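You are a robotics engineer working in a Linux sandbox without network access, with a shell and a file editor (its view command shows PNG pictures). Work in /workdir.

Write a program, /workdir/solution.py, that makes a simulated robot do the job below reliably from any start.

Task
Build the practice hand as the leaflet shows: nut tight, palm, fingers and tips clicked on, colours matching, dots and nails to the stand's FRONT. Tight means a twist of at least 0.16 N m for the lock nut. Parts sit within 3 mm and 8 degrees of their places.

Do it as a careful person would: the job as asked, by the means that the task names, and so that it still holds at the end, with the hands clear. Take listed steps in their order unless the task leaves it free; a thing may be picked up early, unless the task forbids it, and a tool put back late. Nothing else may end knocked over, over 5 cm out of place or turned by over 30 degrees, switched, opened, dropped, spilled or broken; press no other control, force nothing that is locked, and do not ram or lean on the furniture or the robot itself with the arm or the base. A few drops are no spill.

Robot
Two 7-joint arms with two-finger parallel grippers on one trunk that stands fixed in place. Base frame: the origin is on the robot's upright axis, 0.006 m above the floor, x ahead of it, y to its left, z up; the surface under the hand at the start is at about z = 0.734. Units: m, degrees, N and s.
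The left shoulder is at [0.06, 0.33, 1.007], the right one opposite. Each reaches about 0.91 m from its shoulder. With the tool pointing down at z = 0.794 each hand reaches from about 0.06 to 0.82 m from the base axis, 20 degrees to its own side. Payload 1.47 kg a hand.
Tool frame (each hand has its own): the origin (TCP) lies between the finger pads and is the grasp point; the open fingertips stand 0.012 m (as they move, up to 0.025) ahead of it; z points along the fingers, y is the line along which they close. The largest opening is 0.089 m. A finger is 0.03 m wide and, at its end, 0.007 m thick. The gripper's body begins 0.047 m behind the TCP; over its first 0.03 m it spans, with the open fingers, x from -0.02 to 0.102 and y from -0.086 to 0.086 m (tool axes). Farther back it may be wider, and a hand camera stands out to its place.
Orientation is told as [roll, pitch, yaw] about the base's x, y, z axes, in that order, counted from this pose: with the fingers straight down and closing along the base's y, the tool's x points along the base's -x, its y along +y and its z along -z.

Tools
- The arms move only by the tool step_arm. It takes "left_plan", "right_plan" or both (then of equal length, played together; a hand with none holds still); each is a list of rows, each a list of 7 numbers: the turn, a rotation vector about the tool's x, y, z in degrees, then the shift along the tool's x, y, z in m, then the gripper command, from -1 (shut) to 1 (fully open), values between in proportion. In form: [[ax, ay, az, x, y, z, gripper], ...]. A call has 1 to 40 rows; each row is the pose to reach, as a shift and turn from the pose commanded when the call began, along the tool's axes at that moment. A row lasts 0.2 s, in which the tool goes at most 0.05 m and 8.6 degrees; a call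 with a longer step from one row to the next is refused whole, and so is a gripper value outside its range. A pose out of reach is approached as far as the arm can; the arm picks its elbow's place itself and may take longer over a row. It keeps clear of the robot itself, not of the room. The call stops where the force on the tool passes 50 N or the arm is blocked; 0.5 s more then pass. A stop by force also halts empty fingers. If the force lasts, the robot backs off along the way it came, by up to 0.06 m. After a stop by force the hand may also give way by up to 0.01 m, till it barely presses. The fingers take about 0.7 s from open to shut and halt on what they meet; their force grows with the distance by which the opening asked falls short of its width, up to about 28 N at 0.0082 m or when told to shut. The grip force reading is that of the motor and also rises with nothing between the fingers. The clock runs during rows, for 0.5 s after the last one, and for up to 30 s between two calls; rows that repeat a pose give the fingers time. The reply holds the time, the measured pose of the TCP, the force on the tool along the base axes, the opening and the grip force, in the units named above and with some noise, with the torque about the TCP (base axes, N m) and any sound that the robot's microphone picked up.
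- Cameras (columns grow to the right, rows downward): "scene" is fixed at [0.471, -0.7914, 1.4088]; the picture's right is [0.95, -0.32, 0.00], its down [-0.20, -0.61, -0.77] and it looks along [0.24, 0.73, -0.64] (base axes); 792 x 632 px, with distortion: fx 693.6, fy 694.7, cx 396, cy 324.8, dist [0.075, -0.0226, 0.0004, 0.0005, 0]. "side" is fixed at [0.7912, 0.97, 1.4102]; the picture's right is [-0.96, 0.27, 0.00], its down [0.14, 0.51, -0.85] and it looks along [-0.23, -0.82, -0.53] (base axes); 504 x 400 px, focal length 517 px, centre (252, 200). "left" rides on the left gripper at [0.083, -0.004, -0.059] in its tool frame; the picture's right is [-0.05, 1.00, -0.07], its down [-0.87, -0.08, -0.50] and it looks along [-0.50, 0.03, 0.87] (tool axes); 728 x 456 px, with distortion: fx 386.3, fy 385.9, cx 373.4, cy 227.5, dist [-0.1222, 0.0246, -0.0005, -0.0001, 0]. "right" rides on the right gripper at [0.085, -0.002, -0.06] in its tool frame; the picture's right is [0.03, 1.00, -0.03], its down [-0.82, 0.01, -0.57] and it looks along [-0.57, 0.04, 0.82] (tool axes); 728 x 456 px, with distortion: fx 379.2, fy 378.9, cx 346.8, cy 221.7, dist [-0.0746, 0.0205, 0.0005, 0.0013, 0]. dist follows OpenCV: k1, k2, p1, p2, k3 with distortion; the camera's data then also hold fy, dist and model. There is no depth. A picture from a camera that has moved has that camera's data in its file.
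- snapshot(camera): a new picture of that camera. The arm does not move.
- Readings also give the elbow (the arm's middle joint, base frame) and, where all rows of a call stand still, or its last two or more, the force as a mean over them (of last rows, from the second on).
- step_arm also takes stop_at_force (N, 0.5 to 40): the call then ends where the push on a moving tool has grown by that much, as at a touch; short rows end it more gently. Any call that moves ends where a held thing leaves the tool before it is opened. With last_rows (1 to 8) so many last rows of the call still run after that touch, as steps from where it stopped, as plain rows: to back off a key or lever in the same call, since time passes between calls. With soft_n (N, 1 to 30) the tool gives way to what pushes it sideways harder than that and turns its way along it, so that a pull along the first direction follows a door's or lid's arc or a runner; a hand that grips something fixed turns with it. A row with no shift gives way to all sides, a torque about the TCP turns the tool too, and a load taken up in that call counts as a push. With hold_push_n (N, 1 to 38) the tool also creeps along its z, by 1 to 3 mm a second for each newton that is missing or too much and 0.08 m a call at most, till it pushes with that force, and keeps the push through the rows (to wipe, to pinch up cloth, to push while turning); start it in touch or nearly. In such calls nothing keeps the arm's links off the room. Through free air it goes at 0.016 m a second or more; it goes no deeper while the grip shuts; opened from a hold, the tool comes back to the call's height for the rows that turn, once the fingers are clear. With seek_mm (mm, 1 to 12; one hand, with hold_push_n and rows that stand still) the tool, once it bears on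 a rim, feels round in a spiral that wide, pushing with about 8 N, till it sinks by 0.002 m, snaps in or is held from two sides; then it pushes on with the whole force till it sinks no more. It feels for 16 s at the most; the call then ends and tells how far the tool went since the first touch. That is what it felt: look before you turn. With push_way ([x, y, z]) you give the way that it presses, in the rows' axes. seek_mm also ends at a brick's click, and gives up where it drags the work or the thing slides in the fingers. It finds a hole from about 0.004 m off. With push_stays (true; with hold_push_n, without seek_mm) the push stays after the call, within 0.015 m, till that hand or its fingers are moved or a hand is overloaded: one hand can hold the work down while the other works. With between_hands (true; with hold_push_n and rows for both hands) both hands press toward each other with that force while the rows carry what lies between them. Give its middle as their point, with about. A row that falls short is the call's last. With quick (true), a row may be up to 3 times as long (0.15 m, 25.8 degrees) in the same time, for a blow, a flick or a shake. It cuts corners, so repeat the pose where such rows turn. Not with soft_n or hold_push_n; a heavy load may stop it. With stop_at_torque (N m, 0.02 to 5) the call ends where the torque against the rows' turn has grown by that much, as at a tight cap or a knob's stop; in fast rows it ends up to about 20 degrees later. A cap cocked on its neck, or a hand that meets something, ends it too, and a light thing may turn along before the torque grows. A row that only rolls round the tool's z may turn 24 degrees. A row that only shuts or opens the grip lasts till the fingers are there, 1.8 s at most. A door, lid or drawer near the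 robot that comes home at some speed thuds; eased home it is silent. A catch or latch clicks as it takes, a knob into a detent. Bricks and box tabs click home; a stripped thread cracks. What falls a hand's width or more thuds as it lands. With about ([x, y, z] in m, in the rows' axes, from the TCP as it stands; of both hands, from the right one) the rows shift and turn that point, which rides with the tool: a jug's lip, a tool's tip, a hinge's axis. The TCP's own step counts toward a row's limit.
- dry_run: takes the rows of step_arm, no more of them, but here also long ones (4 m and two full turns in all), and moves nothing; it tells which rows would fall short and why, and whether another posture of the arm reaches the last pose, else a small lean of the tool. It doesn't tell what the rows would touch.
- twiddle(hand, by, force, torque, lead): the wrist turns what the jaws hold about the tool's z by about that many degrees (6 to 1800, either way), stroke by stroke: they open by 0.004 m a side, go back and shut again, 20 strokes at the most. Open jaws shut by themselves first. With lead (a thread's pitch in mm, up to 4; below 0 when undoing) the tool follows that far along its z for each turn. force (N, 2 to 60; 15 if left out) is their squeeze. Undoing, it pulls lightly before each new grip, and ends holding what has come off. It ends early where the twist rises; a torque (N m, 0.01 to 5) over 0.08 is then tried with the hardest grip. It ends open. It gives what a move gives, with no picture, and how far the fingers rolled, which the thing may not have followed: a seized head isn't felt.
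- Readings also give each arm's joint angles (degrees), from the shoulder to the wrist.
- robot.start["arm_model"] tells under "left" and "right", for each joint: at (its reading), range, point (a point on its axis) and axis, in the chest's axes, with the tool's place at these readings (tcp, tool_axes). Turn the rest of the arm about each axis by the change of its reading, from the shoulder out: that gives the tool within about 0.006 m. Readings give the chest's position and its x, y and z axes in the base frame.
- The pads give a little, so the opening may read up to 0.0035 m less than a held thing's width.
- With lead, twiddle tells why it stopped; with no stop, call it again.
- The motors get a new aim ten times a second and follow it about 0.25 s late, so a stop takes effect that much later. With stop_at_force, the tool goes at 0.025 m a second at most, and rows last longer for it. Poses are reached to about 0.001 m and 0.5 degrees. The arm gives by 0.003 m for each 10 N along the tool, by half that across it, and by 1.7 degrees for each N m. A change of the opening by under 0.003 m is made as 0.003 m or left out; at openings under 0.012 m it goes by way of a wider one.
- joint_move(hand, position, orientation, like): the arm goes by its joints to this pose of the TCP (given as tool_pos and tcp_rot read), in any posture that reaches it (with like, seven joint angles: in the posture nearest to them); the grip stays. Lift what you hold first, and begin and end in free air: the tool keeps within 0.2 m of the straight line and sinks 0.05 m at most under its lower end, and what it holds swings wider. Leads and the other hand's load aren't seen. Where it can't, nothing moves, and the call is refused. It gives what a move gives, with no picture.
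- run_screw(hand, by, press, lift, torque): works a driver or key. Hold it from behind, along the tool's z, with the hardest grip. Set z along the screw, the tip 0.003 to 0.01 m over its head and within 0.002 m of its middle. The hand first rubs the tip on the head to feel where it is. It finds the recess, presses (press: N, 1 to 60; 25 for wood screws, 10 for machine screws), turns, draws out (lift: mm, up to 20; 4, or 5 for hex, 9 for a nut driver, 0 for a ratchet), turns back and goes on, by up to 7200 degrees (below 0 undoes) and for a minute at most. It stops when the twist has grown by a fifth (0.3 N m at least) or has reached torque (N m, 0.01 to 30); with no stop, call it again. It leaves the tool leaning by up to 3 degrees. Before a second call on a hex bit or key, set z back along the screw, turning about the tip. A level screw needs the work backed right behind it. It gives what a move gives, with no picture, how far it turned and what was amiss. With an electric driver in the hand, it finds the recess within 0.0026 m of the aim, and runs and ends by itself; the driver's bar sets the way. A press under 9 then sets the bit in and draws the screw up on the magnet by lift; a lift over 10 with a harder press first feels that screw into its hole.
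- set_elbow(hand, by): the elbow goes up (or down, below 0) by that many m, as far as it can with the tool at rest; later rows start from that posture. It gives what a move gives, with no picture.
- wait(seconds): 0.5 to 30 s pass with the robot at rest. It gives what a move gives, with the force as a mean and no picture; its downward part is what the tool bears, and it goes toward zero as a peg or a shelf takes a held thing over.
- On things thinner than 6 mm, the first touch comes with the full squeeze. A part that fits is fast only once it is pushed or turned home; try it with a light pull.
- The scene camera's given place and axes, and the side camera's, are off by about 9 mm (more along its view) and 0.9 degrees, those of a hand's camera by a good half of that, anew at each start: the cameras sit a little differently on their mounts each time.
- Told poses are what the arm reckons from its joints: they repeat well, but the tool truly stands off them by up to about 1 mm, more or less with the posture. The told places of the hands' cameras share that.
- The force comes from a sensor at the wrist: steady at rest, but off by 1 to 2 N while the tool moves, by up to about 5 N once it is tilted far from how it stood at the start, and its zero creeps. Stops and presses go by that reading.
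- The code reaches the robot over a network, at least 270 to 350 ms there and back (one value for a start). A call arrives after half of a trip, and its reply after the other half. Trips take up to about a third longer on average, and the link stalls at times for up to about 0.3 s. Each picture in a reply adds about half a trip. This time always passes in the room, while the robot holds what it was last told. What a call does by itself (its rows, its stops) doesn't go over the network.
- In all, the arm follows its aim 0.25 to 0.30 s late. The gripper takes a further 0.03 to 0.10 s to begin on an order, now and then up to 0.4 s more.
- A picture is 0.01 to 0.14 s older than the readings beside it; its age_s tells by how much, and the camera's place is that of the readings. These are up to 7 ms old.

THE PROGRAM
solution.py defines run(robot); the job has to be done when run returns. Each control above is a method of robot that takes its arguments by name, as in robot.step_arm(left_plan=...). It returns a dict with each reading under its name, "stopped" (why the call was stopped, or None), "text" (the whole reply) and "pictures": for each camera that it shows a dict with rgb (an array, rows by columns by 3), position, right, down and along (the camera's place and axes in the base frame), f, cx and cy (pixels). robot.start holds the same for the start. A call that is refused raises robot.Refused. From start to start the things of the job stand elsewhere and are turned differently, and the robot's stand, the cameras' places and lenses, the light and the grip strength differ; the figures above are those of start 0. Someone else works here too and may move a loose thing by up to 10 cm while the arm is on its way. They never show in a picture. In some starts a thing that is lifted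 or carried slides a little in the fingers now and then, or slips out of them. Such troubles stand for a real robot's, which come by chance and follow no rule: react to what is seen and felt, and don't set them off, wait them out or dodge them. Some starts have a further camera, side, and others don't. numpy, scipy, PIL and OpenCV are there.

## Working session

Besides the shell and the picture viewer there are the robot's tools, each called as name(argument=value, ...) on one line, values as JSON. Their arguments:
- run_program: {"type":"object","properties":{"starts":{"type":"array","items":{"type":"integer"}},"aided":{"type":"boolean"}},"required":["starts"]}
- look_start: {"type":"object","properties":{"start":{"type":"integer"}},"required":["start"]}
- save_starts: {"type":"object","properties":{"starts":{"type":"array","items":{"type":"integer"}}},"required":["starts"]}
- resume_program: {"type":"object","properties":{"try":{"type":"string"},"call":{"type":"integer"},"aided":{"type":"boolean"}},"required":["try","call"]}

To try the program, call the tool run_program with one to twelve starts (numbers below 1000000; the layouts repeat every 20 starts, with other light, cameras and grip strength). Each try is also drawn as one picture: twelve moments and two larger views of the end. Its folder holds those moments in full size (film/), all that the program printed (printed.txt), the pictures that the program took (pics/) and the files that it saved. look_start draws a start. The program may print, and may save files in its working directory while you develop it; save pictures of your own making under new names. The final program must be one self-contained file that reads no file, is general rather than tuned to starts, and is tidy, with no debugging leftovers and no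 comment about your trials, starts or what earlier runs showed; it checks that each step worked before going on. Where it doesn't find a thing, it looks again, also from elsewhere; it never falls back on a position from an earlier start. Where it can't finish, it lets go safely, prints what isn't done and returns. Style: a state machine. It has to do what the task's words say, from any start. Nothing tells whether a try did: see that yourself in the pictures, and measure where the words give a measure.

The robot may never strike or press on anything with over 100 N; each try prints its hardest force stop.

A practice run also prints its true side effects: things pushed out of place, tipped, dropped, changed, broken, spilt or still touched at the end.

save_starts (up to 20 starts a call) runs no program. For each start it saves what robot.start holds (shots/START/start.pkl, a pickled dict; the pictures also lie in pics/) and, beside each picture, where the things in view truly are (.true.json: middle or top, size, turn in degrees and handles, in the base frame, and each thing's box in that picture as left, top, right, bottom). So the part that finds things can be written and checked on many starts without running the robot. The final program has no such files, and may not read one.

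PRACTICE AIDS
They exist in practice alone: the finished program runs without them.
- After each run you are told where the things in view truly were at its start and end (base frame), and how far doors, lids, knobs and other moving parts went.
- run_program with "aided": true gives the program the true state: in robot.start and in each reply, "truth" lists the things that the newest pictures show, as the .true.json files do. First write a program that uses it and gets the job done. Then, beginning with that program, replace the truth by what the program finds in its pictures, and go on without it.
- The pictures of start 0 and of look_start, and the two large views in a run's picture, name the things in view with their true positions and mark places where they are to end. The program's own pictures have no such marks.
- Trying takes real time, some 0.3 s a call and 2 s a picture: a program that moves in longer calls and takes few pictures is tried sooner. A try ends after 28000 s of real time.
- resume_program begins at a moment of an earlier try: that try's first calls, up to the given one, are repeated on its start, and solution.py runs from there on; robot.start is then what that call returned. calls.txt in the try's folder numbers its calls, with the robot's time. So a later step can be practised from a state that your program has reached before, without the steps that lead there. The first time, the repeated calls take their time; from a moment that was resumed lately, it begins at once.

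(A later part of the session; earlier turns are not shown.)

run_program(starts=[706,707,708,709,712,714,715,716,717,718,719,700])

```text
start 706: the program ran to its end; ended at 2365 s after 1270 calls; force stops 0; side effects: none; picture: runs/035_start706/film.png
truly, at the start (base frame, m): wrist collar middle [0.859, 0.123, 0.748], turned 63.0 degrees; wrist sleeve middle [0.647, -0.113, 0.767], turned 70.0 degrees; lock nut middle [0.676, 0.351, 0.747], turned 75.0 degrees; practice palm middle [0.741, -0.081, 0.756], turned 51.0 degrees; practice thumb middle [0.784, 0.301, 0.751], turned 5.0 degrees; practice index finger middle [0.755, 0.414, 0.769], turned -86.0 degrees; practice middle finger middle [0.749, 0.189, 0.773], turned 154.0 degrees; practice ring finger middle [0.746, 0.351, 0.77], turned -169.0 degrees; practice little finger middle [0.748, 0.259, 0.763], turned -1.0 degrees; red nail fingertip middle [0.694, -0.344, 0.742], turned 95.0 degrees; pink nail fingertip middle [0.781, -0.277, 0.749], turned 2.0 degrees; purple nail fingertip middle [0.587, -0.006, 0.746], turned 95.0 degrees; teal nail fingertip middle [0.582, -0.286, 0.741], turned 176.0 degrees; yellow nail fingertip middle [0.627, -0.218, 0.748], turned -35.0 degrees; staff t-shirt middle [0.726, 0.632, 0.783], its own corners (two of the hem, then the upper outer ends) [[0.766, 0.732, 0.739], [0.748, 0.699, 0.739], [0.683, 0.728, 0.768], [0.698, 0.728, 0.741]], the middle of its top edge [0.705, 0.573, 0.816], 12% lying open; wash tub middle [0.72, 0.628, 0.773], turned 1.0 degrees
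truly, at the end (base frame, m): wrist collar middle [0.722, 0.083, 0.768], turned 45.0 degrees; wrist sleeve middle [0.722, 0.083, 0.793], turned 97.0 degrees; lock nut middle [0.723, 0.083, 0.825], turned -56.0 degrees; practice palm middle [0.722, 0.069, 0.885], turned -90.0 degrees; practice thumb middle [0.722, 0.022, 0.897], turned -89.0 degrees; practice index finger middle [0.722, 0.048, 0.951], turned -91.0 degrees; practice middle finger middle [0.723, 0.071, 0.956], turned -91.0 degrees; practice ring finger middle [0.723, 0.094, 0.953], turned -90.0 degrees; practice little finger middle [0.723, 0.117, 0.945], turned -88.0 degrees; red nail fingertip middle [0.722, 0.022, 0.925], turned -90.0 degrees; pink nail fingertip middle [0.722, 0.048, 0.986], turned -95.0 degrees; purple nail fingertip middle [0.722, 0.071, 0.995], turned -88.0 degrees; teal nail fingertip middle [0.722, 0.094, 0.989], turned -92.0 degrees; yellow nail fingertip middle [0.722, 0.118, 0.975], turned -91.0 degrees; guest towel middle [0.685, -0.498, 0.754], its own corners [[0.64, -0.451, 0.736], [0.701, -0.512, 0.739], [0.766, -0.596, 0.739], [0.734, -0.391, 0.739]], 35% lying open
The practice hand is built.

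start 707: the program ran to its end; ended at 2635 s after 1422 calls; force stops 0; side effects: none; picture: runs/035_start707/film.png
truly, at the start (base frame, m): wrist collar middle [0.555, 0.314, 0.755], turned -12.0 degrees; wrist sleeve middle [0.711, -0.167, 0.778], turned -32.0 degrees; lock nut middle [0.645, 0.337, 0.758], turned -28.0 degrees; practice palm middle [0.79, -0.147, 0.769], turned -131.0 degrees; practice thumb middle [0.594, 0.192, 0.762], turned 112.0 degrees; practice index finger middle [0.731, 0.387, 0.76], turned -46.0 degrees; practice middle finger middle [0.75, 0.148, 0.784], turned -7.0 degrees; practice ring finger middle [0.733, 0.33, 0.781], turned 33.0 degrees; practice little finger middle [0.747, 0.232, 0.759], turned -77.0 degrees; red nail fingertip middle [0.597, -0.242, 0.757], turned 70.0 degrees; pink nail fingertip middle [0.666, -0.371, 0.752], turned 22.0 degrees; purple nail fingertip middle [0.709, -0.084, 0.76], turned -161.0 degrees; teal nail fingertip middle [0.657, -0.152, 0.76], turned -73.0 degrees; yellow nail fingertip middle [0.73, -0.331, 0.759], turned -110.0 degrees; practice hand stand middle [0.722, 0.047, 0.806], turned -87.0 degrees; practice hand board middle [0.732, 0.048, 0.751], turned -87.0 degrees
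truly, at the end (base frame, m): wrist collar middle [0.722, 0.048, 0.779], turned 59.0 degrees; wrist sleeve middle [0.721, 0.048, 0.804], turned -38.0 degrees; lock nut middle [0.722, 0.048, 0.836], turned -161.0 degrees; practice palm middle [0.722, 0.034, 0.895], turned -86.0 degrees; practice thumb middle [0.725, -0.013, 0.908], turned -85.0 degrees; practice index finger middle [0.724, 0.013, 0.962], turned -87.0 degrees; practice middle finger middle [0.722, 0.036, 0.966], turned -87.0 degrees; practice ring finger middle [0.721, 0.059, 0.963], turned -88.0 degrees; practice little finger middle [0.719, 0.082, 0.956], turned -88.0 degrees; red nail fingertip middle [0.725, -0.013, 0.935], turned -90.0 degrees; pink nail fingertip middle [0.723, 0.013, 0.998], turned -87.0 degrees; purple nail fingertip middle [0.722, 0.036, 1.006], turned -88.0 degrees; teal nail fingertip middle [0.72, 0.059, 1.0], turned -84.0 degrees; yellow nail fingertip middle [0.719, 0.082, 0.985], turned -84.0 degrees; guest towel middle [0.701, -0.535, 0.765], its own corners [[0.654, -0.49, 0.746], [0.717, -0.549, 0.75], [0.785, -0.63, 0.749], [0.746, -0.426, 0.749]], 35% lying open; staff t-shirt middle [0.707, 0.596, 0.793], its own corners (two of the hem, then the upper outer ends) [[0.745, 0.697, 0.749], [0.728, 0.664, 0.749], [0.662, 0.69, 0.779], [0.677, 0.691, 0.752]], the middle of its top edge [0.689, 0.536, 0.826], 12% lying open
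pick: the thumb tip is no longer where it was
The practice hand is built.

start 708: the program ran to its end; ended at 2542 s after 1306 calls; force stops 0; side effects: none; picture: runs/035_start708/film.png
truly, at the start (base frame, m): wrist collar middle [0.628, 0.309, 0.764], turned -75.0 degrees; wrist sleeve middle [0.725, -0.216, 0.783], turned -177.0 degrees; lock nut middle [0.58, 0.377, 0.763], turned 125.0 degrees; practice palm middle [0.713, -0.032, 0.773], turned -12.0 degrees; practice thumb middle [0.739, 0.33, 0.767], turned 106.0 degrees; practice index finger middle [0.674, 0.446, 0.784], turned 49.0 degrees; practice middle finger middle [0.708, 0.258, 0.765], turned -86.0 degrees; practice ring finger middle [0.687, 0.403, 0.786], turned 69.0 degrees; practice little finger middle [0.698, 0.293, 0.778], turned -59.0 degrees; red nail fingertip middle [0.679, -0.156, 0.766], turned 19.0 degrees; pink nail fingertip middle [0.587, -0.083, 0.765], turned -40.0 degrees; purple nail fingertip middle [0.559, 0.04, 0.765], turned -114.0 degrees; teal nail fingertip middle [0.841, -0.071, 0.765], turned 158.0 degrees; yellow nail fingertip middle [0.706, -0.272, 0.76], turned -74.0 degrees; staff t-shirt middle [0.637, 0.672, 0.798], its own corners (two of the hem, then the upper outer ends) [[0.67, 0.775, 0.754], [0.654, 0.741, 0.754], [0.587, 0.765, 0.784], [0.602, 0.766, 0.756]], the middle of its top edge [0.621, 0.612, 0.831], 12% lying open; wash tub middle [0.631, 0.668, 0.789], turned 6.0 degrees
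truly, at the end (base frame, m): wrist collar middle [0.675, 0.126, 0.784], turned -83.0 degrees; wrist sleeve middle [0.674, 0.126, 0.809], turned -144.0 degrees; lock nut middle [0.675, 0.125, 0.841], turned 36.0 degrees; practice palm middle [0.676, 0.112, 0.9], turned -85.0 degrees; practice thumb middle [0.68, 0.065, 0.913], turned -86.0 degrees; practice index finger middle [0.678, 0.091, 0.967], turned -85.0 degrees; practice middle finger middle [0.676, 0.114, 0.971], turned -86.0 degrees; practice ring finger middle [0.674, 0.137, 0.968], turned -82.0 degrees; practice little finger middle [0.671, 0.16, 0.961], turned -86.0 degrees; red nail fingertip middle [0.68, 0.064, 0.94], turned -90.0 degrees; pink nail fingertip middle [0.677, 0.091, 1.002], turned -85.0 degrees; purple nail fingertip middle [0.675, 0.114, 1.011], turned -84.0 degrees; teal nail fingertip middle [0.673, 0.137, 1.005], turned -84.0 degrees; yellow nail fingertip middle [0.671, 0.16, 0.991], turned -84.0 degrees; guest towel middle [0.678, -0.458, 0.769], its own corners [[0.63, -0.414, 0.751], [0.695, -0.47, 0.755], [0.767, -0.549, 0.754], [0.719, -0.347, 0.754]], 35% lying open; staff t-shirt middle [0.637, 0.672, 0.798], its own corners (two of the hem, then the upper outer ends) [[0.67, 0.775, 0.754], [0.654, 0.741, 0.754], [0.587, 0.765, 0.784], [0.602, 0.766, 0.756]], the middle of its top edge [0.621, 0.612, 0.831], 12% lying open
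pick: the thumb tip is no longer where it was
The practice hand is built.

start 709: the program ran to its end; ended at 2815 s after 1447 calls; force stops 0; side effects: none; picture: runs/035_start709/film.png
truly, at the start (base frame, m): wrist collar middle [0.825, 0.132, 0.756], turned -3.0 degrees; wrist sleeve middle [0.6, -0.093, 0.775], turned 42.0 degrees; lock nut middle [0.603, 0.425, 0.755], turned -85.0 degrees; practice palm middle [0.773, -0.011, 0.8], turned -102.0 degrees; practice thumb middle [0.59, 0.138, 0.759], turned -140.0 degrees; practice index finger middle [0.716, 0.461, 0.757], turned -78.0 degrees; practice middle finger middle [0.726, 0.28, 0.781], turned -7.0 degrees; practice ring finger middle [0.738, 0.41, 0.757], turned -93.0 degrees; practice little finger middle [0.741, 0.348, 0.756], turned 112.0 degrees; red nail fingertip middle [0.648, -0.149, 0.758], turned 138.0 degrees; pink nail fingertip middle [0.6, -0.039, 0.757], turned 37.0 degrees; purple nail fingertip middle [0.603, 0.017, 0.757], turned 127.0 degrees; teal nail fingertip middle [0.656, -0.26, 0.749], turned 13.0 degrees; yellow nail fingertip middle [0.715, -0.036, 0.756], turned 124.0 degrees; staff t-shirt middle [0.671, 0.703, 0.79], its own corners (two of the hem, then the upper outer ends) [[0.706, 0.806, 0.746], [0.69, 0.772, 0.746], [0.623, 0.796, 0.776], [0.638, 0.798, 0.749]], the middle of its top edge [0.655, 0.643, 0.823], 12% lying open; wash tub middle [0.665, 0.699, 0.781], turned 5.0 degrees
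truly, at the end (base frame, m): wrist collar middle [0.702, 0.155, 0.776], turned 33.0 degrees; wrist sleeve middle [0.703, 0.155, 0.801], turned 79.0 degrees; lock nut middle [0.702, 0.155, 0.833], turned -175.0 degrees; practice palm middle [0.704, 0.142, 0.892], turned -85.0 degrees; practice thumb middle [0.707, 0.094, 0.905], turned -85.0 degrees; practice index finger middle [0.705, 0.121, 0.959], turned -86.0 degrees; practice middle finger middle [0.703, 0.144, 0.963], turned -85.0 degrees; practice ring finger middle [0.701, 0.167, 0.96], turned -86.0 degrees; practice little finger middle [0.699, 0.19, 0.953], turned -84.0 degrees; red nail fingertip middle [0.707, 0.094, 0.932], turned -86.0 degrees; pink nail fingertip middle [0.705, 0.121, 0.994], turned -85.0 degrees; purple nail fingertip middle [0.703, 0.144, 1.003], turned -85.0 degrees; teal nail fingertip middle [0.701, 0.167, 0.997], turned -85.0 degrees; yellow nail fingertip middle [0.699, 0.19, 0.982], turned -83.0 degrees; guest towel middle [0.699, -0.427, 0.762], its own corners [[0.651, -0.383, 0.743], [0.716, -0.44, 0.747], [0.787, -0.519, 0.746], [0.742, -0.317, 0.746]], 35% lying open
pick: no free way for the right arm
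pick: no free way for the right arm
locate: the little tip is not where it seemed to be
The practice hand is built.

start 712: the program ran to its end; ended at 2795 s after 1456 calls; force stops 0; side effects: none; picture: runs/035_start712/film.png
truly, at the start (base frame, m): wrist collar middle [0.605, 0.253, 0.757], turned -102.0 degrees; wrist sleeve middle [0.69, -0.309, 0.776], turned 3.0 degrees; lock nut middle [0.615, 0.344, 0.756], turned 32.0 degrees; practice palm middle [0.73, -0.087, 0.767], turned 102.0 degrees; practice thumb middle [0.744, 0.34, 0.76], turned 84.0 degrees; practice index finger middle [0.694, 0.423, 0.777], turned -17.0 degrees; practice middle finger middle [0.723, 0.205, 0.758], turned 7.0 degrees; practice ring finger middle [0.704, 0.365, 0.779], turned 11.0 degrees; practice little finger middle [0.71, 0.294, 0.757], turned -51.0 degrees; red nail fingertip middle [0.663, -0.382, 0.751], turned -135.0 degrees; pink nail fingertip middle [0.592, -0.229, 0.758], turned 160.0 degrees; purple nail fingertip middle [0.547, -0.073, 0.75], turned 101.0 degrees; teal nail fingertip middle [0.817, -0.13, 0.757], turned 139.0 degrees; yellow nail fingertip middle [0.655, -0.115, 0.756], turned 60.0 degrees; staff t-shirt middle [0.639, 0.626, 0.791], its own corners (two of the hem, then the upper outer ends) [[0.671, 0.729, 0.747], [0.656, 0.695, 0.747], [0.588, 0.718, 0.776], [0.603, 0.719, 0.749]], the middle of its top edge [0.624, 0.565, 0.824], 12% lying open; wash tub middle [0.633, 0.622, 0.782], turned 6.0 degrees
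truly, at the end (base frame, m): wrist collar middle [0.683, 0.079, 0.777], turned -65.0 degrees; wrist sleeve middle [0.684, 0.079, 0.802], turned 39.0 degrees; lock nut middle [0.683, 0.079, 0.834], turned -92.0 degrees; practice palm middle [0.685, 0.066, 0.893], turned -82.0 degrees; practice thumb middle [0.691, 0.019, 0.905], turned -82.0 degrees; practice index finger middle [0.688, 0.045, 0.959], turned -84.0 degrees; practice middle finger middle [0.685, 0.068, 0.964], turned -85.0 degrees; practice ring finger middle [0.682, 0.091, 0.961], turned -83.0 degrees; practice little finger middle [0.679, 0.114, 0.953], turned -84.0 degrees; red nail fingertip middle [0.691, 0.019, 0.933], turned -86.0 degrees; pink nail fingertip middle [0.687, 0.045, 0.995], turned -80.0 degrees; purple nail fingertip middle [0.684, 0.068, 1.004], turned -83.0 degrees; teal nail fingertip middle [0.681, 0.09, 0.999], turned -79.0 degrees; yellow nail fingertip middle [0.678, 0.113, 0.983], turned -82.0 degrees; guest towel middle [0.694, -0.503, 0.762], its own corners [[0.645, -0.461, 0.744], [0.711, -0.516, 0.748], [0.784, -0.594, 0.747], [0.734, -0.392, 0.747]], 35% lying open; staff t-shirt middle [0.639, 0.626, 0.791], its own corners (two of the hem, then the upper outer ends) [[0.671, 0.729, 0.747], [0.656, 0.695, 0.747], [0.588, 0.718, 0.776], [0.603, 0.719, 0.749]], the middle of its top edge [0.624, 0.565, 0.824], 12% lying open
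pick: the little finger slipped out of the jaws
The practice hand is built.

start 714: the program ran to its end; ended at 2408 s after 1274 calls; force stops 0; side effects: none; picture: runs/035_start714/film.png
truly, at the start (base frame, m): wrist collar middle [0.554, 0.291, 0.751], turned 134.0 degrees; wrist sleeve middle [0.557, -0.143, 0.762], turned 9.0 degrees; lock nut middle [0.609, 0.408, 0.75], turned -57.0 degrees; practice palm middle [0.763, -0.012, 0.795], turned -85.0 degrees; practice thumb middle [0.758, 0.453, 0.754], turned -89.0 degrees; practice index finger middle [0.702, 0.489, 0.772], turned -106.0 degrees; practice middle finger middle [0.719, 0.296, 0.753], turned 95.0 degrees; practice ring finger middle [0.708, 0.446, 0.773], turned 7.0 degrees; practice little finger middle [0.727, 0.329, 0.766], turned -6.0 degrees; red nail fingertip middle [0.607, -0.106, 0.754], turned -75.0 degrees; pink nail fingertip middle [0.742, -0.208, 0.752], turned -128.0 degrees; purple nail fingertip middle [0.696, 0.054, 0.753], turned 103.0 degrees; teal nail fingertip middle [0.812, -0.023, 0.752], turned -104.0 degrees; yellow nail fingertip middle [0.605, -0.014, 0.751], turned -62.0 degrees; staff t-shirt middle [0.661, 0.705, 0.786], its own corners (two of the hem, then the upper outer ends) [[0.695, 0.807, 0.742], [0.679, 0.773, 0.742], [0.613, 0.798, 0.771], [0.627, 0.799, 0.744]], the middle of its top edge [0.644, 0.644, 0.819], 12% lying open; wash tub middle [0.655, 0.701, 0.776], turned 5.0 degrees
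truly, at the end (base frame, m): wrist collar middle [0.689, 0.156, 0.771], turned 10.0 degrees; wrist sleeve middle [0.69, 0.156, 0.796], turned 44.0 degrees; lock nut middle [0.689, 0.156, 0.828], turned -148.0 degrees; practice palm middle [0.69, 0.142, 0.888], turned -86.0 degrees; practice thumb middle [0.693, 0.095, 0.9], turned -87.0 degrees; practice index finger middle [0.691, 0.122, 0.954], turned -88.0 degrees; practice middle finger middle [0.69, 0.145, 0.959], turned -87.0 degrees; practice ring finger middle [0.688, 0.168, 0.956], turned -87.0 degrees; practice little finger middle [0.687, 0.191, 0.948], turned -85.0 degrees; red nail fingertip middle [0.693, 0.095, 0.928], turned -88.0 degrees; pink nail fingertip middle [0.691, 0.122, 0.989], turned -89.0 degrees; purple nail fingertip middle [0.689, 0.145, 1.0], turned -87.0 degrees; teal nail fingertip middle [0.688, 0.168, 0.993], turned -86.0 degrees; yellow nail fingertip middle [0.686, 0.191, 0.977], turned -86.0 degrees; guest towel middle [0.683, -0.426, 0.757], its own corners [[0.635, -0.382, 0.739], [0.7, -0.439, 0.742], [0.77, -0.519, 0.742], [0.726, -0.316, 0.742]], 35% lying open
The practice hand is built.

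start 715: the program ran to its end; ended at 2484 s after 1291 calls; force stops 0; side effects: none; picture: runs/035_start715/film.png
truly, at the start (base frame, m): wrist collar middle [0.56, 0.447, 0.763], turned 165.0 degrees; wrist sleeve middle [0.676, -0.118, 0.782], turned 32.0 degrees; lock nut middle [0.617, 0.482, 0.762], turned -23.0 degrees; practice palm middle [0.739, -0.015, 0.77], turned -158.0 degrees; practice thumb middle [0.549, 0.18, 0.766], turned -93.0 degrees; practice index finger middle [0.72, 0.53, 0.784], turned 62.0 degrees; practice middle finger middle [0.727, 0.303, 0.788], turned -145.0 degrees; practice ring finger middle [0.721, 0.463, 0.785], turned 83.0 degrees; practice little finger middle [0.706, 0.389, 0.764], turned 146.0 degrees; red nail fingertip middle [0.661, -0.224, 0.757], turned 70.0 degrees; pink nail fingertip middle [0.596, 0.035, 0.764], turned 33.0 degrees; purple nail fingertip middle [0.56, 0.053, 0.764], turned 147.0 degrees; teal nail fingertip middle [0.54, -0.1, 0.756], turned -141.0 degrees; yellow nail fingertip middle [0.712, -0.196, 0.763], turned -47.0 degrees; guest towel middle [0.641, -0.389, 0.769], its own corners [[0.596, -0.343, 0.751], [0.657, -0.404, 0.754], [0.723, -0.487, 0.754], [0.69, -0.282, 0.753]], 35% lying open; practice hand stand middle [0.678, 0.192, 0.81], turned -88.0 degrees
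truly, at the end (base frame, m): wrist collar middle [0.678, 0.192, 0.783], turned 162.0 degrees; wrist sleeve middle [0.678, 0.192, 0.808], turned 106.0 degrees; lock nut middle [0.678, 0.192, 0.84], turned -113.0 degrees; practice palm middle [0.678, 0.178, 0.899], turned -89.0 degrees; practice thumb middle [0.679, 0.131, 0.912], turned -91.0 degrees; practice index finger middle [0.678, 0.158, 0.966], turned -88.0 degrees; practice middle finger middle [0.678, 0.181, 0.971], turned -89.0 degrees; practice ring finger middle [0.677, 0.204, 0.968], turned -90.0 degrees; practice little finger middle [0.677, 0.227, 0.96], turned -90.0 degrees; red nail fingertip middle [0.679, 0.131, 0.94], turned -89.0 degrees; pink nail fingertip middle [0.678, 0.158, 1.001], turned -89.0 degrees; purple nail fingertip middle [0.677, 0.18, 1.01], turned -88.0 degrees; teal nail fingertip middle [0.677, 0.204, 1.005], turned -87.0 degrees; yellow nail fingertip middle [0.676, 0.226, 0.99], turned -89.0 degrees; guest towel middle [0.641, -0.389, 0.769], its own corners [[0.596, -0.343, 0.751], [0.657, -0.404, 0.754], [0.723, -0.487, 0.754], [0.69, -0.282, 0.753]], 35% lying open; practice hand stand middle [0.678, 0.192, 0.81], turned -88.0 degrees
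locate: the nut is not where it seemed to be
The practice hand is built.

start 716: the program ran to its end; ended at 2998 s after 1530 calls; force stops 0; side effects: none; picture: runs/035_start716/film.png
truly, at the start (base frame, m): wrist collar middle [0.58, 0.204, 0.747], turned 162.0 degrees; wrist sleeve middle [0.586, -0.057, 0.762], turned -124.0 degrees; lock nut middle [0.648, 0.402, 0.75], turned 12.0 degrees; practice palm middle [0.804, -0.033, 0.795], turned -80.0 degrees; practice thumb middle [0.582, 0.342, 0.746], turned 66.0 degrees; practice index finger middle [0.761, 0.469, 0.771], turned -1.0 degrees; practice middle finger middle [0.77, 0.25, 0.776], turned 178.0 degrees; practice ring finger middle [0.762, 0.428, 0.773], turned 41.0 degrees; practice little finger middle [0.768, 0.305, 0.765], turned 118.0 degrees; red nail fingertip middle [0.74, -0.179, 0.753], turned 9.0 degrees; pink nail fingertip middle [0.578, -0.124, 0.744], turned 34.0 degrees; purple nail fingertip middle [0.613, 0.068, 0.752], turned -156.0 degrees; teal nail fingertip middle [0.846, -0.066, 0.751], turned -176.0 degrees; yellow nail fingertip middle [0.749, -0.222, 0.75], turned -146.0 degrees
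truly, at the end (base frame, m): wrist collar middle [0.731, 0.14, 0.771], turned -130.0 degrees; wrist sleeve middle [0.732, 0.14, 0.796], turned -89.0 degrees; lock nut middle [0.732, 0.14, 0.828], turned -114.0 degrees; practice palm middle [0.732, 0.126, 0.887], turned -88.0 degrees; practice thumb middle [0.734, 0.079, 0.899], turned -88.0 degrees; practice index finger middle [0.733, 0.105, 0.953], turned -88.0 degrees; practice middle finger middle [0.732, 0.128, 0.958], turned -89.0 degrees; practice ring finger middle [0.731, 0.151, 0.955], turned -88.0 degrees; practice little finger middle [0.731, 0.174, 0.947], turned -87.0 degrees; red nail fingertip middle [0.733, 0.079, 0.927], turned -92.0 degrees; pink nail fingertip middle [0.732, 0.105, 0.988], turned -91.0 degrees; purple nail fingertip middle [0.732, 0.128, 0.998], turned -86.0 degrees; teal nail fingertip middle [0.731, 0.151, 0.992], turned -88.0 degrees; yellow nail fingertip middle [0.73, 0.174, 0.977], turned -88.0 degrees; guest towel middle [0.704, -0.444, 0.756], its own corners [[0.658, -0.397, 0.738], [0.72, -0.457, 0.742], [0.787, -0.54, 0.741], [0.751, -0.335, 0.741]], 35% lying open
put_on: the thumb finger can't be lined up in this grip
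put_on: the thumb finger can't be lined up in this grip
The practice hand is built.

start 717: the program ran to its end; ended at 2514 s after 1279 calls; force stops 0; side effects: none; picture: runs/035_start717/film.png
truly, at the start (base frame, m): wrist collar middle [0.587, 0.327, 0.752], turned -48.0 degrees; wrist sleeve middle [0.607, -0.118, 0.771], turned -77.0 degrees; lock nut middle [0.614, 0.421, 0.751], turned 70.0 degrees; practice palm middle [0.737, -0.012, 0.762], turned 170.0 degrees; practice thumb middle [0.792, 0.308, 0.755], turned -14.0 degrees; practice index finger middle [0.729, 0.485, 0.773], turned 122.0 degrees; practice middle finger middle [0.737, 0.278, 0.777], turned 6.0 degrees; practice ring finger middle [0.711, 0.429, 0.774], turned 101.0 degrees; practice little finger middle [0.706, 0.346, 0.753], turned -83.0 degrees; red nail fingertip middle [0.737, -0.306, 0.746], turned -143.0 degrees; pink nail fingertip middle [0.711, -0.183, 0.753], turned 156.0 degrees; purple nail fingertip middle [0.597, 0.038, 0.753], turned -48.0 degrees; teal nail fingertip middle [0.668, -0.109, 0.753], turned 87.0 degrees; yellow nail fingertip middle [0.554, -0.077, 0.744], turned 180.0 degrees; staff t-shirt middle [0.678, 0.699, 0.787], its own corners (two of the hem, then the upper outer ends) [[0.714, 0.801, 0.743], [0.698, 0.767, 0.743], [0.632, 0.793, 0.772], [0.646, 0.794, 0.745]], the middle of its top edge [0.661, 0.639, 0.82], 12% lying open; wash tub middle [0.673, 0.695, 0.777], turned 4.0 degrees
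truly, at the end (base frame, m): wrist collar middle [0.703, 0.15, 0.772], turned 30.0 degrees; wrist sleeve middle [0.703, 0.151, 0.797], turned -86.0 degrees; lock nut middle [0.703, 0.15, 0.829], turned -18.0 degrees; practice palm middle [0.704, 0.137, 0.888], turned -86.0 degrees; practice thumb middle [0.706, 0.089, 0.901], turned -85.0 degrees; practice index finger middle [0.705, 0.116, 0.955], turned -86.0 degrees; practice middle finger middle [0.703, 0.139, 0.96], turned -86.0 degrees; practice ring finger middle [0.702, 0.162, 0.957], turned -87.0 degrees; practice little finger middle [0.701, 0.185, 0.949], turned -86.0 degrees; red nail fingertip middle [0.706, 0.089, 0.928], turned -87.0 degrees; pink nail fingertip middle [0.704, 0.116, 0.991], turned -85.0 degrees; purple nail fingertip middle [0.703, 0.139, 1.0], turned -87.0 degrees; teal nail fingertip middle [0.702, 0.162, 0.993], turned -86.0 degrees; yellow nail fingertip middle [0.7, 0.185, 0.978], turned -86.0 degrees; guest towel middle [0.689, -0.432, 0.758], its own corners [[0.641, -0.387, 0.74], [0.705, -0.445, 0.743], [0.775, -0.525, 0.744], [0.733, -0.323, 0.743]], 35% lying open
pick: the sleeve is no longer where it was
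The practice hand is built.

start 718: the program ran to its end; ended at 2694 s after 1422 calls; force stops 0; side effects: none; picture: runs/035_start718/film.png
truly, at the start (base frame, m): wrist collar middle [0.811, 0.365, 0.765], turned 11.0 degrees; wrist sleeve middle [0.681, -0.159, 0.784], turned -143.0 degrees; lock nut middle [0.627, 0.346, 0.764], turned -19.0 degrees; practice palm middle [0.763, -0.079, 0.809], turned -83.0 degrees; practice thumb middle [0.578, 0.259, 0.768], turned 95.0 degrees; practice index finger middle [0.747, 0.399, 0.766], turned 37.0 degrees; practice middle finger middle [0.723, 0.199, 0.79], turned -80.0 degrees; practice ring finger middle [0.716, 0.372, 0.787], turned -93.0 degrees; practice little finger middle [0.743, 0.248, 0.779], turned 10.0 degrees; red nail fingertip middle [0.753, -0.342, 0.759], turned 75.0 degrees; pink nail fingertip middle [0.778, -0.285, 0.766], turned 144.0 degrees; purple nail fingertip middle [0.593, -0.057, 0.766], turned 103.0 degrees; teal nail fingertip middle [0.701, -0.26, 0.766], turned 112.0 degrees; yellow nail fingertip middle [0.619, -0.247, 0.765], turned -112.0 degrees
truly, at the end (base frame, m): wrist collar middle [0.697, 0.093, 0.785], turned 4.0 degrees; wrist sleeve middle [0.697, 0.094, 0.81], turned -75.0 degrees; lock nut middle [0.697, 0.093, 0.842], turned -119.0 degrees; practice palm middle [0.698, 0.079, 0.901], turned -88.0 degrees; practice thumb middle [0.699, 0.032, 0.914], turned -87.0 degrees; practice index finger middle [0.698, 0.058, 0.968], turned -90.0 degrees; practice middle finger middle [0.698, 0.081, 0.972], turned -88.0 degrees; practice ring finger middle [0.697, 0.104, 0.969], turned -89.0 degrees; practice little finger middle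 [0.696, 0.127, 0.962], turned -87.0 degrees; red nail fingertip middle [0.699, 0.032, 0.942], turned -87.0 degrees; pink nail fingertip middle [0.698, 0.058, 1.003], turned -87.0 degrees; purple nail fingertip middle [0.911, 0.083, 0.758], turned -117.0 degrees; teal nail fingertip middle [0.696, 0.105, 1.007], turned -89.0 degrees; yellow nail fingertip middle [0.696, 0.128, 0.991], turned -86.0 degrees; guest towel middle [0.661, -0.489, 0.771], its own corners [[0.616, -0.442, 0.752], [0.677, -0.503, 0.756], [0.743, -0.586, 0.755], [0.71, -0.381, 0.755]], 35% lying open
pick: the collar is no longer where it was
set_down: the middle tip slipped out of the jaws
make_room: no way to grip the middle tip
make_room: no way to grip the middle tip
make_room: no way to grip the middle tip
make_room: no way to grip the middle tip
make_room: no way to grip the middle tip
make_room: no way to grip the middle tip
make_room: no way to grip the middle tip
make_room: no way to grip the middle tip
make_room: no way to grip the middle tip
make_room: no way to grip the middle tip
make_room: no way to grip the middle tip
make_room: no way to grip the middle tip
make_room: no way to grip the middle tip
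Not done: middle tip

start 719: the program ran to its end; ended at 2483 s after 1330 calls; force stops 0; side effects: none; picture: runs/035_start719/film.png
truly, at the start (base frame, m): wrist collar middle [0.579, 0.282, 0.764], turned -71.0 degrees; wrist sleeve middle [0.676, -0.161, 0.783], turned 119.0 degrees; lock nut middle [0.625, 0.408, 0.763], turned 57.0 degrees; practice palm middle [0.754, -0.04, 0.773], turned 72.0 degrees; practice thumb middle [0.575, 0.143, 0.767], turned 157.0 degrees; practice index finger middle [0.726, 0.458, 0.766], turned 63.0 degrees; practice middle finger middle [0.751, 0.257, 0.789], turned -19.0 degrees; practice ring finger middle [0.754, 0.419, 0.786], turned 66.0 degrees; practice little finger middle [0.732, 0.323, 0.778], turned 40.0 degrees; red nail fingertip middle [0.665, -0.257, 0.762], turned 153.0 degrees; pink nail fingertip middle [0.582, -0.024, 0.765], turned -55.0 degrees; purple nail fingertip middle [0.573, 0.098, 0.765], turned -39.0 degrees; teal nail fingertip middle [0.686, -0.076, 0.765], turned -141.0 degrees; yellow nail fingertip middle [0.634, -0.312, 0.756], turned 131.0 degrees; practice hand stand middle [0.693, 0.146, 0.811], turned -92.0 degrees; practice hand board middle [0.703, 0.145, 0.756], turned -92.0 degrees
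truly, at the end (base frame, m): wrist collar middle [0.694, 0.146, 0.784], turned -81.0 degrees; wrist sleeve middle [0.693, 0.146, 0.809], turned 71.0 degrees; lock nut middle [0.693, 0.146, 0.841], turned -43.0 degrees; practice palm middle [0.693, 0.132, 0.9], turned -91.0 degrees; practice thumb middle [0.692, 0.085, 0.913], turned -91.0 degrees; practice index finger middle [0.692, 0.111, 0.967], turned -90.0 degrees; practice middle finger middle [0.693, 0.134, 0.971], turned -93.0 degrees; practice ring finger middle [0.694, 0.157, 0.968], turned -93.0 degrees; practice little finger middle [0.694, 0.18, 0.961], turned -90.0 degrees; red nail fingertip middle [0.691, 0.085, 0.94], turned -87.0 degrees; pink nail fingertip middle [0.692, 0.111, 1.003], turned -89.0 degrees; purple nail fingertip middle [0.693, 0.134, 1.011], turned -93.0 degrees; teal nail fingertip middle [0.693, 0.157, 1.005], turned -94.0 degrees; yellow nail fingertip middle [0.694, 0.181, 0.99], turned -89.0 degrees; guest towel middle [0.621, -0.432, 0.77], its own corners [[0.579, -0.383, 0.752], [0.636, -0.447, 0.755], [0.697, -0.535, 0.755], [0.676, -0.328, 0.754]], 35% lying open
The practice hand is built.

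start 700: the program ran to its end; ended at 2511 s after 1284 calls; force stops 0; side effects: none; picture: runs/035_start700/film.png
truly, at the start (base frame, m): wrist collar middle [0.56, 0.197, 0.746], turned -127.0 degrees; wrist sleeve middle [0.517, -0.298, 0.764], turned 105.0 degrees; lock nut middle [0.652, 0.278, 0.748], turned 5.0 degrees; practice palm middle [0.743, -0.163, 0.793], turned -94.0 degrees; practice thumb middle [0.787, 0.272, 0.752], turned -136.0 degrees; practice index finger middle [0.758, 0.341, 0.769], turned 104.0 degrees; practice middle finger middle [0.755, 0.12, 0.774], turned -98.0 degrees; practice ring finger middle [0.754, 0.286, 0.771], turned 0.0 degrees; practice little finger middle [0.746, 0.203, 0.749], turned 82.0 degrees; red nail fingertip middle [0.669, -0.256, 0.751], turned 2.0 degrees; pink nail fingertip middle [0.57, -0.179, 0.75], turned 153.0 degrees; purple nail fingertip middle [0.56, -0.105, 0.75], turned -41.0 degrees; teal nail fingertip middle [0.699, -0.319, 0.75], turned 20.0 degrees; yellow nail fingertip middle [0.71, -0.444, 0.741], turned 75.0 degrees; staff t-shirt middle [0.749, 0.561, 0.784], its own corners (two of the hem, then the upper outer ends) [[0.799, 0.657, 0.74], [0.778, 0.626, 0.739], [0.716, 0.66, 0.769], [0.731, 0.659, 0.742]], the middle of its top edge [0.724, 0.504, 0.816], 12% lying open; wash tub middle [0.743, 0.558, 0.774], turned -4.0 degrees
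truly, at the end (base frame, m): wrist collar middle [0.694, 0.013, 0.769], turned 60.0 degrees; wrist sleeve middle [0.694, 0.013, 0.794], turned 6.0 degrees; lock nut middle [0.694, 0.013, 0.826], turned -134.0 degrees; practice palm middle [0.693, 0.0, 0.885], turned -96.0 degrees; practice thumb middle [0.688, -0.047, 0.898], turned -96.0 degrees; practice index finger middle [0.691, -0.021, 0.952], turned -93.0 degrees; practice middle finger middle [0.693, 0.002, 0.956], turned -95.0 degrees; practice ring finger middle [0.696, 0.025, 0.953], turned -95.0 degrees; practice little finger middle [0.698, 0.048, 0.946], turned -99.0 degrees; red nail fingertip middle [0.688, -0.047, 0.925], turned -95.0 degrees; pink nail fingertip middle [0.69, -0.021, 0.987], turned -94.0 degrees; purple nail fingertip middle [0.693, 0.002, 0.996], turned -94.0 degrees; teal nail fingertip middle [0.695, 0.025, 0.99], turned -97.0 degrees; yellow nail fingertip middle [0.698, 0.048, 0.975], turned -96.0 degrees; guest towel middle [0.602, -0.56, 0.755], its own corners [[0.561, -0.509, 0.737], [0.616, -0.576, 0.74], [0.673, -0.665, 0.739], [0.661, -0.458, 0.739]], 35% lying open
The practice hand is built.
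```

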